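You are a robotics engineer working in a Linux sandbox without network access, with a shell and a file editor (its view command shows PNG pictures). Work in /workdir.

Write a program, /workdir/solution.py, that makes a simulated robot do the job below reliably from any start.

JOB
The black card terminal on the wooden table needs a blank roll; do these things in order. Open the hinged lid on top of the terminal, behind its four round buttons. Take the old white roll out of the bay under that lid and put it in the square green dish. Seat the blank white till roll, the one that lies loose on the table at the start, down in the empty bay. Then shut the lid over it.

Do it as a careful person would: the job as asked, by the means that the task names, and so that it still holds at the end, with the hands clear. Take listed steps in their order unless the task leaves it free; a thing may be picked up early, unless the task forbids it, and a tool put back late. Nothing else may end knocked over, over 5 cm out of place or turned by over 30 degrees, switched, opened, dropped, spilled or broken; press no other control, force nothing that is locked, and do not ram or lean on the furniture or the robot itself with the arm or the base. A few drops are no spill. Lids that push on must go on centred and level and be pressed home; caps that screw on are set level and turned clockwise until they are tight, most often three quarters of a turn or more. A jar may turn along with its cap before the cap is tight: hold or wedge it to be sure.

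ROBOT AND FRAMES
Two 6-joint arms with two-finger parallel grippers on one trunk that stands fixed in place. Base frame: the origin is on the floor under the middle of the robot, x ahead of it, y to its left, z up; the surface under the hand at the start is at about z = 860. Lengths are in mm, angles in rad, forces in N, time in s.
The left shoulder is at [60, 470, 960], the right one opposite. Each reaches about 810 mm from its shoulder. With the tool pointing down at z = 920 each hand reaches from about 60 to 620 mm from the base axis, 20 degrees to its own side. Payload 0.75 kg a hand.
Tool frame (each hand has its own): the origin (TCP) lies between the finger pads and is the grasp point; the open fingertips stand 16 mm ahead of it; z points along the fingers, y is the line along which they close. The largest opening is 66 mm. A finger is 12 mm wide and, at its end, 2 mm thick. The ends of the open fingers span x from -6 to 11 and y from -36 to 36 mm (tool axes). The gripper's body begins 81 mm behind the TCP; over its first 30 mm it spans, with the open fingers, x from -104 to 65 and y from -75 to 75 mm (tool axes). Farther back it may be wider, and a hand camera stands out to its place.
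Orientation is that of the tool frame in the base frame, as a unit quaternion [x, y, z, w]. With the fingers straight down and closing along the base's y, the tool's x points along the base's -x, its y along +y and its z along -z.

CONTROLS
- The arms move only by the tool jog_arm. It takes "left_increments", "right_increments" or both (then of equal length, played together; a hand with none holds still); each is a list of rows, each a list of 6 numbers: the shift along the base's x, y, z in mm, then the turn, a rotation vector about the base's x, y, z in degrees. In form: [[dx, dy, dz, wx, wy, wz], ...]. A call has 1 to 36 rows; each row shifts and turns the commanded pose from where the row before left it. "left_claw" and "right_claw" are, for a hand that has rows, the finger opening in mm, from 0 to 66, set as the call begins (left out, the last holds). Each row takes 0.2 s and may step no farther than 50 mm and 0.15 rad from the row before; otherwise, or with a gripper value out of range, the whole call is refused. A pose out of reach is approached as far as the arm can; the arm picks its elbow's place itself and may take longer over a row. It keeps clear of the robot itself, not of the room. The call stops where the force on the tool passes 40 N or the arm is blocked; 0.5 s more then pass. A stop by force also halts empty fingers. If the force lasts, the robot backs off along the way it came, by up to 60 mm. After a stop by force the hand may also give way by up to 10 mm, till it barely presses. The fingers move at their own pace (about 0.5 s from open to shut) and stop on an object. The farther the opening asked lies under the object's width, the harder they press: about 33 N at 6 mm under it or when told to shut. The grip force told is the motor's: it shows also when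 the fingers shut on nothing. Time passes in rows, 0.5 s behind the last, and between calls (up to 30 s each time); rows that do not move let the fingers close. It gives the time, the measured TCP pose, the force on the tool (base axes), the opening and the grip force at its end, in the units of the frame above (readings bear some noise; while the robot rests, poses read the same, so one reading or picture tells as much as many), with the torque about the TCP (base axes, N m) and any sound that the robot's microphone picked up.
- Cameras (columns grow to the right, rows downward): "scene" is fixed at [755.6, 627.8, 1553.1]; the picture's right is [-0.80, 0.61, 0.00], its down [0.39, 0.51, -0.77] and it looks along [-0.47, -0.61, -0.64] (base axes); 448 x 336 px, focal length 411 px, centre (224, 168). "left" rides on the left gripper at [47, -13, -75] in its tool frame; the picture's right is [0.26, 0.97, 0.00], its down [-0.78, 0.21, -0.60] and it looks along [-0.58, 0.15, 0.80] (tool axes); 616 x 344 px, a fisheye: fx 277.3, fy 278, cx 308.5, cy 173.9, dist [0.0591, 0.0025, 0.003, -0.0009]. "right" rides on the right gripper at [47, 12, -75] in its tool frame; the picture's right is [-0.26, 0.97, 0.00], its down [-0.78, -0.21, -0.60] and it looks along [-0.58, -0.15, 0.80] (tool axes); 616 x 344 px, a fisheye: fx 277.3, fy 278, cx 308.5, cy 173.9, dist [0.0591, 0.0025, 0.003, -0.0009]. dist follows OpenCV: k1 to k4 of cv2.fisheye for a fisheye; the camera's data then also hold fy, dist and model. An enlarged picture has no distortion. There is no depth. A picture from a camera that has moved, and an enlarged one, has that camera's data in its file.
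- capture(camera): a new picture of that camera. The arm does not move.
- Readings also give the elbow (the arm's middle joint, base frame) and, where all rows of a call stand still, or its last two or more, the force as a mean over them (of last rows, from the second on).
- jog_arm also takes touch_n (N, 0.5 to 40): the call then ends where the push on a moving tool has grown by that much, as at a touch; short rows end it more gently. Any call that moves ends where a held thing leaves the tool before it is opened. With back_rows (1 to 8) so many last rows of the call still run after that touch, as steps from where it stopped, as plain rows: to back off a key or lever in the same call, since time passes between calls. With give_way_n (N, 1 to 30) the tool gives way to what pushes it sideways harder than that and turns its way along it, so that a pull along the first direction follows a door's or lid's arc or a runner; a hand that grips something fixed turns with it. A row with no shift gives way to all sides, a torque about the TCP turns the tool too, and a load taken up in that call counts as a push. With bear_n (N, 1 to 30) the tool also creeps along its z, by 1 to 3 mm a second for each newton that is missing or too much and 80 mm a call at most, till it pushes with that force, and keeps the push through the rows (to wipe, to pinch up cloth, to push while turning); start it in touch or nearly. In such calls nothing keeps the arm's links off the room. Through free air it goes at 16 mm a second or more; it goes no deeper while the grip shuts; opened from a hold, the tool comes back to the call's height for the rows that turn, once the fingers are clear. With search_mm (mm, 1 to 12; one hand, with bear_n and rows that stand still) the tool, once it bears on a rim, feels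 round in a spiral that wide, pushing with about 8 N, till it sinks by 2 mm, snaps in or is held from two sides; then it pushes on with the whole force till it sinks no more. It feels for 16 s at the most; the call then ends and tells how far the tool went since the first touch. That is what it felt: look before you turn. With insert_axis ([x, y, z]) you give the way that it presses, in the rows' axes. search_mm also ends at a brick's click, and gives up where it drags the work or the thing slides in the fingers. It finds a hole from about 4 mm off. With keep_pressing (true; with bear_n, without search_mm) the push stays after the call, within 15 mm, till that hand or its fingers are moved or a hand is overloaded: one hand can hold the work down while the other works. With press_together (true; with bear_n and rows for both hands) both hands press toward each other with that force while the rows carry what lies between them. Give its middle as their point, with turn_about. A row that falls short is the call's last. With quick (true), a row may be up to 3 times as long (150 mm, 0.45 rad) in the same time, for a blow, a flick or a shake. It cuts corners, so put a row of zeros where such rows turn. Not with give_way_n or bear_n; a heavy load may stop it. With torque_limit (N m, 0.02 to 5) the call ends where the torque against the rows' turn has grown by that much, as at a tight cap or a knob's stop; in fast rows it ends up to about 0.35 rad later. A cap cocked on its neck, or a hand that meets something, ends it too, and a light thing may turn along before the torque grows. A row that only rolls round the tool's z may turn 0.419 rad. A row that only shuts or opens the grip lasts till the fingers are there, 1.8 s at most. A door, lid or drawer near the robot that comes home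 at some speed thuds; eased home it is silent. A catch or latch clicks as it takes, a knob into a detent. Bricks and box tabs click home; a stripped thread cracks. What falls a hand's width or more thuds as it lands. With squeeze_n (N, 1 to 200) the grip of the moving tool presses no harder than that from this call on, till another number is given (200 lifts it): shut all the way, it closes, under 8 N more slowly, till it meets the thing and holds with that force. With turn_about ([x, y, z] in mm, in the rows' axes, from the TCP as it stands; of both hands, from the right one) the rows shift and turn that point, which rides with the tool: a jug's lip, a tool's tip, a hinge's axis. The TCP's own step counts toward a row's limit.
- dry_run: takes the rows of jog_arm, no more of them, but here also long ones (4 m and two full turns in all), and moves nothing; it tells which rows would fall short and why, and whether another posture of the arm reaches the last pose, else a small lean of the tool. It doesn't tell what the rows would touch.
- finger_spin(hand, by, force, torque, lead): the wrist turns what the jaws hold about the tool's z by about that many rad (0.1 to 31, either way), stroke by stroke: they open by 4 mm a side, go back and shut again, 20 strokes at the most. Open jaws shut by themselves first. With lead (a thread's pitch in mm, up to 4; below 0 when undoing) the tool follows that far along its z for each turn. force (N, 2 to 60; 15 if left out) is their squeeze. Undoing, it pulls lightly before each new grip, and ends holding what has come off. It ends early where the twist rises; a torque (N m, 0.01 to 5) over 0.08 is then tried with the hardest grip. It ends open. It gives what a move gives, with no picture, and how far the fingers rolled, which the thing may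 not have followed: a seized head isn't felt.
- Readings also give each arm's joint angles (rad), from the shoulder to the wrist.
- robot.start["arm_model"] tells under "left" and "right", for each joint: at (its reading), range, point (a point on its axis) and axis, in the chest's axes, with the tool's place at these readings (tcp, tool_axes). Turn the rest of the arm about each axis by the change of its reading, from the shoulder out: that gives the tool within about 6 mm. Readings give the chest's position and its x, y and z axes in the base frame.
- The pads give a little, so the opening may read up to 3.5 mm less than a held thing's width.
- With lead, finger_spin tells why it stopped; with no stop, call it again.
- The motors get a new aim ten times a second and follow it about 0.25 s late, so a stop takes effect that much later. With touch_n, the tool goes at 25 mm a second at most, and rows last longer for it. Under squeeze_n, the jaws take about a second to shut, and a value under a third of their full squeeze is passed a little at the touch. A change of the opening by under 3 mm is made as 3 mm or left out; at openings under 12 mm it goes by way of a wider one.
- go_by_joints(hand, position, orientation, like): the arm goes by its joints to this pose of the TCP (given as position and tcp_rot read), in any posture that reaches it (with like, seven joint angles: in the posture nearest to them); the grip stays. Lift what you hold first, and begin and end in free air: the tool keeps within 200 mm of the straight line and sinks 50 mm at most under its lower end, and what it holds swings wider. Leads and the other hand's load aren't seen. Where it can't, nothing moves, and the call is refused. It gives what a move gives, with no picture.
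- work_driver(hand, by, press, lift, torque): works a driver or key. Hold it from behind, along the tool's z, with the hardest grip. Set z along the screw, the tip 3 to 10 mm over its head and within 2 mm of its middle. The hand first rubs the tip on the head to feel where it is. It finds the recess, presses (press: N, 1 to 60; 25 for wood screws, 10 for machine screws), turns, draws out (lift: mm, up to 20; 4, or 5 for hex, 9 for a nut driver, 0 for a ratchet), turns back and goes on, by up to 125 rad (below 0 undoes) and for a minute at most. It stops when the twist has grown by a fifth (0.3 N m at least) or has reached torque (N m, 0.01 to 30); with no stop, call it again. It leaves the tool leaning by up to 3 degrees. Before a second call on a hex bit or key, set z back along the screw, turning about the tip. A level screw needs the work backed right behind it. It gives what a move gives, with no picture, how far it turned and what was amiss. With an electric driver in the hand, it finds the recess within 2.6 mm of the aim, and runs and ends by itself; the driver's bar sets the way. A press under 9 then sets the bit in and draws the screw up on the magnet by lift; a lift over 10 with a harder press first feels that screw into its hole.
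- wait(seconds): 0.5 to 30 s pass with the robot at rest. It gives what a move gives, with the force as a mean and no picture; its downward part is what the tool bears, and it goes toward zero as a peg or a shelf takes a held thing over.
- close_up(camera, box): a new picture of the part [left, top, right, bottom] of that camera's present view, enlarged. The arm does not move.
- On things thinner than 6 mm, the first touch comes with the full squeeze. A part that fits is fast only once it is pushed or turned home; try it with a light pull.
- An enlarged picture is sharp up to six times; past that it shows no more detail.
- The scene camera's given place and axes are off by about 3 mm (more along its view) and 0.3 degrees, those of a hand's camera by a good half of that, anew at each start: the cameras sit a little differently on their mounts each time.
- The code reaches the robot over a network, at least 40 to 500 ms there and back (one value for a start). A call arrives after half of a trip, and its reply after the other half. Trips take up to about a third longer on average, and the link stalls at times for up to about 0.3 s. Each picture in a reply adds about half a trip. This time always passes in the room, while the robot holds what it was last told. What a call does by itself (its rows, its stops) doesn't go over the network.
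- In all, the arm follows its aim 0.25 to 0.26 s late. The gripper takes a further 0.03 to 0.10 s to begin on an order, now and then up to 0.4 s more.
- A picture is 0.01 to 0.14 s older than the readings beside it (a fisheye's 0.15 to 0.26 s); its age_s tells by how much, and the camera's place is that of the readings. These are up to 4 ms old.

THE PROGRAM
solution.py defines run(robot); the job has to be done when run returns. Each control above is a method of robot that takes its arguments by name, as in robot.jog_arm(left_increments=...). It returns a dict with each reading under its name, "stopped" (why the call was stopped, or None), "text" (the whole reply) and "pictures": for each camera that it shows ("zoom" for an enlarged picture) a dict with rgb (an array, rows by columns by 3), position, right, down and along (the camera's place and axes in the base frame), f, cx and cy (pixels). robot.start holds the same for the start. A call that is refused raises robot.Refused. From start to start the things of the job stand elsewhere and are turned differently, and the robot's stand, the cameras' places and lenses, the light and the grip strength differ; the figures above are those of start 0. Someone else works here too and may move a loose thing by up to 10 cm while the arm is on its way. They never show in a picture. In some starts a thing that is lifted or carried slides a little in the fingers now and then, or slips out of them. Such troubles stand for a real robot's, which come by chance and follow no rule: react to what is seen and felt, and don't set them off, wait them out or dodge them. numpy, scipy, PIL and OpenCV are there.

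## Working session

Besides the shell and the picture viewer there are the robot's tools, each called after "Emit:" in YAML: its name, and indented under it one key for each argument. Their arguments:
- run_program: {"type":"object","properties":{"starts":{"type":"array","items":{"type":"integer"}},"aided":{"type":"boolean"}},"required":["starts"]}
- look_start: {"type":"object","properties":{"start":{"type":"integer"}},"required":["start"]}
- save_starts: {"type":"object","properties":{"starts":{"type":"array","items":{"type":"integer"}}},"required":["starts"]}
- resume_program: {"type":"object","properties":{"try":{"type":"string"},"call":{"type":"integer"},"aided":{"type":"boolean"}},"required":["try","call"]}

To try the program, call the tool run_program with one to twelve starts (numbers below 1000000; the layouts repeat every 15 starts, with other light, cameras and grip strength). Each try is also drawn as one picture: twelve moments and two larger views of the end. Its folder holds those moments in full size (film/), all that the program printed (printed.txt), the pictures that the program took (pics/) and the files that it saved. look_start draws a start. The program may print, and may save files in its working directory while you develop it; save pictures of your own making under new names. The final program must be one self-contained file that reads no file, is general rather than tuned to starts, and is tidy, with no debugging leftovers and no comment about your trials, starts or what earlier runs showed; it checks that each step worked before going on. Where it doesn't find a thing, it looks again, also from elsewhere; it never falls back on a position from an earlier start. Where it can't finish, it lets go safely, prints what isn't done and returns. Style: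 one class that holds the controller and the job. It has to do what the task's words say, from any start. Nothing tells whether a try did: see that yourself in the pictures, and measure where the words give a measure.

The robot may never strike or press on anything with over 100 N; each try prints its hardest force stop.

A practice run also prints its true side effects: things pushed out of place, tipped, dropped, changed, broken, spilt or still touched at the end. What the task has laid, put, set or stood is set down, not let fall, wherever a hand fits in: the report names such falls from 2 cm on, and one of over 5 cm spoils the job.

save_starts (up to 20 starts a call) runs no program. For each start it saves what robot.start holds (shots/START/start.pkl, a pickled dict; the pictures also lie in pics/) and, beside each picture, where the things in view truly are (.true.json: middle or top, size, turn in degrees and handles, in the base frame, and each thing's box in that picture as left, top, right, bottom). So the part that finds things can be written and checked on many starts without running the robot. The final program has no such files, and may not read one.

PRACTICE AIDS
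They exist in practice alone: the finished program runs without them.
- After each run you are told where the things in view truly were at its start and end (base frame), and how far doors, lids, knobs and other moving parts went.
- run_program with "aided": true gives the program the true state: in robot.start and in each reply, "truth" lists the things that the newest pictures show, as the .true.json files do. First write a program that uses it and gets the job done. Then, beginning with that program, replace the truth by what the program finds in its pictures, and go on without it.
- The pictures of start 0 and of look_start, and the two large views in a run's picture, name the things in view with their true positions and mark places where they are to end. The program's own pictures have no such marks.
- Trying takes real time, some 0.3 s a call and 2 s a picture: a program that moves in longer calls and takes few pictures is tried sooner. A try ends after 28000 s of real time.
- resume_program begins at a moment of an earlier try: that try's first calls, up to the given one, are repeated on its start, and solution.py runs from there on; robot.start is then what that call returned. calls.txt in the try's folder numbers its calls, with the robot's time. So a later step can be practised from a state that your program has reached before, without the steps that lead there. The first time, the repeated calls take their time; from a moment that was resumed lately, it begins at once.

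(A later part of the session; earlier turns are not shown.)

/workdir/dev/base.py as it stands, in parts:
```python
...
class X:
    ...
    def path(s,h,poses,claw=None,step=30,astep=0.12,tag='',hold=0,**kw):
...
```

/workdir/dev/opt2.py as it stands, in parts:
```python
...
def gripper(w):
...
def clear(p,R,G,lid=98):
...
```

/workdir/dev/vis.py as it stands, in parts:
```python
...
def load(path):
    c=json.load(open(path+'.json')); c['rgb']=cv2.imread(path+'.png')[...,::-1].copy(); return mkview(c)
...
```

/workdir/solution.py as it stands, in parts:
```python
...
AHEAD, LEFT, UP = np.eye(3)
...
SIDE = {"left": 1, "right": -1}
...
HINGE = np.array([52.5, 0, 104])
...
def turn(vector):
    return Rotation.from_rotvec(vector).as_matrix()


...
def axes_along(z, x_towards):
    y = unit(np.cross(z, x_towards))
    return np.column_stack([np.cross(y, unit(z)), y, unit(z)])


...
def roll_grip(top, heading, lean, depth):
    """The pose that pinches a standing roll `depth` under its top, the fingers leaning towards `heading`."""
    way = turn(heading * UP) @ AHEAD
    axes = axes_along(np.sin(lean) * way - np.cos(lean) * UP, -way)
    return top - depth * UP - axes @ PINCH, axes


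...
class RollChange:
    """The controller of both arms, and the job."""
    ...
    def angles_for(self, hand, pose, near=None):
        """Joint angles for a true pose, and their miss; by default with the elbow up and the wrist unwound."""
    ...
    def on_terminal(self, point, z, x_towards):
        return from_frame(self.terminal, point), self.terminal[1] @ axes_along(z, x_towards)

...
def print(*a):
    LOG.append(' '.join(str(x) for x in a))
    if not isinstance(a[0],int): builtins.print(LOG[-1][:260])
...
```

View /workdir/m.png

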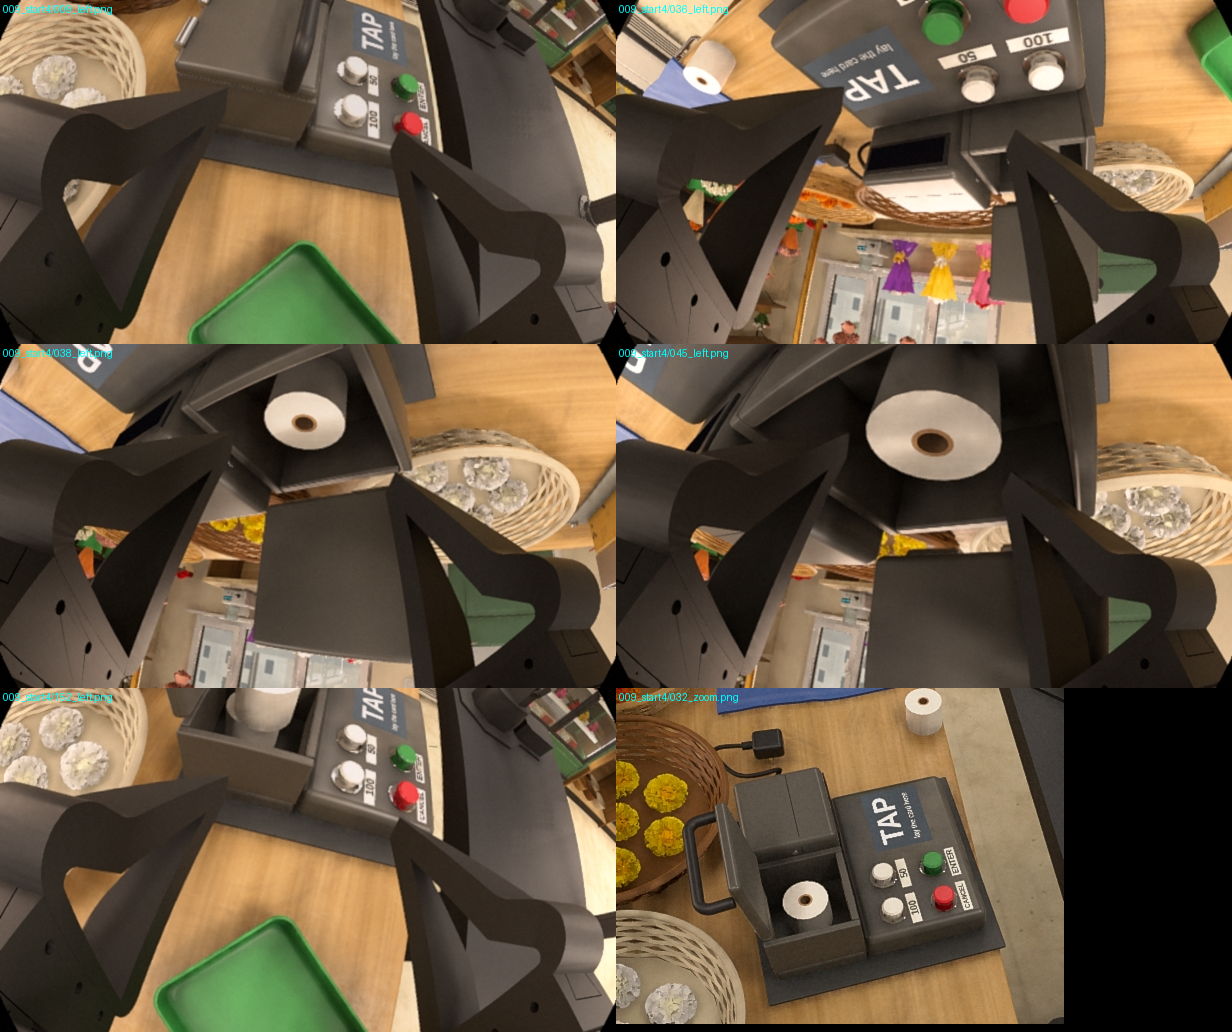

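```bash
cd /workdir; cat > dev/e6.py <<'E'
import sys,pickle; sys.path.insert(0,'/workdir'); sys.path.insert(0,'/workdir/dev')
import solution as S, opt2
from solution import *
class R: pass
r=R(); r.start=pickle.load(open('shots/0/start.pkl','rb')); j=RollChange(r)
np.set_printoptions(precision=2)
print(j.arms['left'].limits)
G=opt2.gripper(48)
for lid in (95,98):
 for lean,grow in ((24,0),(24,5),(24,8),(30,0),(30,4),(34,0)):
  out=[]
  for h in range(0,70,11):
    p,Rm=roll_grip(np.array([0,0,938.+h]),np.radians(-42),np.radians(lean+grow*h/66),10)
    C=opt2.clear(p,Rm,G,lid) if h<30 else {k:v for k,v in opt2.clear(p-0,Rm,{('f' if k=='finger' else k):g for k,g in G.items()},lid).items()}
    k=min(C,key=C.get); out.append('%s %.0f'%(k,C[k]))
  print(lid,lean,grow,out)
for b in ((497.5,125),(497.5,75),(497.5,25),(547.5,75),(547.5,25),(497.5,-25)):
  for yaw in (-4,4):
    j.terminal=np.array([*b,860.]),turn(np.radians(yaw)*UP)
    o=[]
    for ex,ez in ((.35,0),(.22,.1),(.15,.1)):
      q=None;Q=[]
      for a in np.linspace(-3,99,18):
        lid,part=turn(np.radians(a)*LEFT),a/99
        post,axes=j.on_terminal(HINGE+lid@[-83,46,24],[ex*part,-1,.5*(part-1)+ez*part],lid@UP)
        q,m=j.angles_for('left',(post-axes@[5,0,3],axes),q);Q.append([*q,m])
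      Q=np.array(Q); o.append((Q[:,2].min().round(2).item(),Q[:,4].min().round(2).item(),np.abs(Q[:,5]).max().round(2).item(),Q[:,6].max().round(1).item()))
    print(b,yaw,o)
for hand in SIDE:
  s=SIDE[hand]
  for p in ((170,230,1140),(200,250,1130),(150,200,1130)):
    q,m=j.angles_for(hand,(np.array(p)*[1,s,1.],axes_along(-UP,[-1,1.2*s,0])));print(hand,p,q,m)
E
python3 dev/e6.py
```

```text
[[-3.05 -1.82  0.03 -3.05 -1.83 -3.05]
 [ 3.05  1.22  3.11  3.05  2.2   3.05]]
(497.5, 125) -4 [(1.45, 1.13, 2.79, 0.0), (1.33, 1.2, 2.82, 0.0), (1.25, 1.2, 2.86, 0.0)]
(497.5, 125) 4 [(1.62, 1.01, 2.67, 0.0), (1.53, 1.04, 2.69, 0.0), (1.46, 1.04, 2.73, 0.0)]
(497.5, 75) -4 [(1.37, 1.03, 2.8, 0.0), (1.25, 1.12, 2.83, 0.0), (1.17, 1.12, 2.88, 0.0)]
(497.5, 75) 4 [(1.54, 0.91, 2.66, 0.0), (1.46, 0.96, 2.69, 0.0), (1.39, 0.96, 2.74, 0.0)]
(497.5, 25) -4 [(1.25, 0.94, 2.84, 0.0), (1.14, 1.05, 2.86, 0.0), (1.05, 1.05, 2.92, 0.0)]
(497.5, 25) 4 [(1.44, 0.81, 2.66, 0.0), (1.35, 0.88, 2.7, 0.0), (1.29, 0.88, 2.75, 0.0)]
(547.5, 75) -4 [(1.05, 1.03, 2.98, 0.0), (0.88, 1.18, 3.03, 0.0), (0.75, 1.19, 3.05, 9.0)]
(547.5, 75) 4 [(1.27, 0.91, 2.81, 0.0), (1.16, 1.02, 2.84, 0.0), (1.07, 1.02, 2.9, 0.0)]
(547.5, 25) -4 [(0.9, 0.94, 3.05, 0.0), (0.71, 1.09, 3.05, 9.2), (0.52, 1.13, 3.05, 30.5)]
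(547.5, 25) 4 [(1.15, 0.81, 2.85, 0.0), (1.04, 0.95, 2.87, 0.0), (0.95, 0.95, 2.94, 0.0)]
(497.5, -25) -4 [(1.1, 0.84, 2.9, 0.0), (0.97, 0.99, 2.92, 0.0), (0.86, 0.99, 3.0, 0.0)]
(497.5, -25) 4 [(1.3, 0.72, 2.69, 0.0), (1.21, 0.81, 2.72, 0.0), (1.15, 0.81, 2.79, 0.0)]
left (170, 230, 1140) [ 1.14 -0.28  1.6   0.    1.82  0.26] 0.00010824426635210003
left (200, 250, 1130) [ 1.   -0.3   1.65  0.    1.79  0.13] 5.427351777726533e-05
left (150, 200, 1130) [ 1.25 -0.22  1.58  0.    1.79  0.37] 0.00014321202969293326
right (170, 230, 1140) [ 1.14 -0.28  1.6   0.    1.82  0.26] 0.015746080409272577
right (200, 250, 1130) [ 1.   -0.3   1.65  0.    1.79  0.13] 0.00013486765523538052
right (150, 200, 1130) [ 1.25 -0.22  1.58  0.    1.79  0.37] 0.01015941229407663
```

```bash
cd /workdir; sed -i 's/  print(lid,lean,grow,out)/  print(str(lid),lean,grow,out)/' dev/e6.py; python3 dev/e6.py | sed -n 3,14p; grep -h "arc\|released\|at handle" runs/009_start1/log.txt runs/009_start10/log.txt runs/008_start0/log.txt | cut -c1-150
```

```text
95 24 0 ['rim 2', 'finger-lid 7', 'finger-lid 8', 'f-lid 9', 'f-lid 10', 'f-lid 11', 'f-lid 11']
95 24 5 ['rim 2', 'finger-lid 7', 'finger-lid 9', 'f-lid 11', 'f-lid 12', 'f-lid 14', 'f-lid 15']
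95 24 8 ['rim 2', 'finger-lid 8', 'finger-lid 10', 'f-lid 12', 'f-lid 14', 'f-lid 16', 'f-lid 18']
95 30 0 ['rim -1', 'rim 7', 'finger-lid 12', 'f-lid 13', 'f-lid 14', 'f-lid 15', 'f-lid 16']
95 30 4 ['rim -1', 'rim 6', 'finger-lid 13', 'f-lid 15', 'f-lid 16', 'f-lid 18', 'f-lid 19']
95 34 0 ['rim -4', 'rim 5', 'rim 13', 'f-lid 16', 'f-lid 17', 'f-lid 18', 'f-lid 19']
98 24 0 ['rim 2', 'finger-lid 8', 'finger-lid 10', 'f-lid 11', 'f-lid 13', 'f-lid 15', 'f-lid 16']
98 24 5 ['rim 2', 'rim 9', 'finger-lid 11', 'f-lid 13', 'f-lid 16', 'f-lid 18', 'f-lid 20']
98 24 8 ['rim 2', 'rim 9', 'finger-lid 12', 'f-lid 15', 'f-lid 17', 'f-lid 20', 'f-lid 22']
98 30 0 ['rim -1', 'rim 7', 'finger-lid 15', 'f-lid 16', 'f-lid 18', 'f-lid 19', 'f-lid 21']
98 30 4 ['rim -1', 'rim 6', 'rim 14', 'f-lid 18', 'f-lid 20', 'f-lid 22', 'f-lid 24']
98 34 0 ['rim -4', 'rim 5', 'rim 13', 'f-lid 19', 'f-lid 21', 'f-lid 22', 'f-lid 24']
11 at handle [-30.8  52.9 120.3] F [-13.0, 8.0, 1.5] w 44.0 (-0.0, [425.0, -30.0], -90.0, '')
14 arc 24 [-18.2  51.3 151.7] F [-2.0, -1.5, -7.6] w 9.2 (23.8, [425.0, -29.0], -90.0, '')
16 arc 49 [  9.6  50.8 176.8] F [-9.6, 5.2, 0.9] w 8.9 (49.8, [425.0, -29.0], -90.0, '')
18 arc 74 [ 41.4  47.9 186.6] F [-18.3, 6.3, 0.7] w 8.5 (73.6, [425.0, -29.0], -90.0, '')
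20 arc 99 [ 74.8  46.  184.9] F [-17.4, 4.9, 2.6] w 8.5 (97.2, [425.0, -29.0], -90.0, '')
22 released [ 75.3  46.3 184.4] F [-0.6, 0.0, 0.5] w 30.3 (97.3, [425.0, -29.0], -90.0, '')
139 at handle [ 79.6  48.4 187.3] F [-17.1, 8.1, 0.9] w 43.7 (97.3, [425.0, -29.0], -90.0, '')
142 arc 73 [ 43.6  51.  190.5] F [19.4, -9.0, -0.7] w 14.1 (71.4, [425.0, -29.0], -90.0, '')
144 arc 48 [  7.2  52.6 179.7] F [19.2, -4.7, -0.1] w 15.5 (46.3, [425.0, -29.0], -90.0, '')
146 arc 22 [-19.8  54.  151.9] F [9.1, -1.7, 0.3] w 10.7 (21.6, [425.0, -29.0], -89.0, '')
148 arc -3 [-31.9  54.2 122.1] F [-14.4, 12.0, 0.2] w 9.6 (-0.0, [425.0, -29.0], -89.0, '')
150 released [-36.9  49.2 121.5] F [-10.3, 6.6, 0.6] w 30.3 (-0.0, [425.0, -29.0], -89.0, '')
11 at handle [-30.   53.1 119.9] F [-16.0, 9.4, 1.2] w 44.1 (-0.0, [475.0, -30.0], -90.0, '')
14 arc 24 [-17.3  50.8 152.9] F [-3.6, -4.6, -8.2] w 8.4 (24.7, [475.0, -30.0], -90.0, '')
16 arc 49 [  9.5  51.1 177.3] F [-16.6, 5.8, 0.9] w 8.2 (49.5, [475.0, -29.0], -90.0, '')
18 arc 74 [ 40.6  48.4 187.7] F [-18.7, 6.8, 0.2] w 8.0 (72.3, [475.0, -29.0], -90.0, '')
20 arc 99 [ 76.4  48.8 185.7] F [-22.6, 12.1, 5.2] w 8.4 (96.8, [476.0, -30.0], -89.0, '')
22 released [ 80.6  51.5 181.8] F [-19.5, 7.9, 2.3] w 30.2 (96.9, [476.0, -30.0], -89.0, '')grep: runs/008_start0/log.txt: No such file or directory
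```

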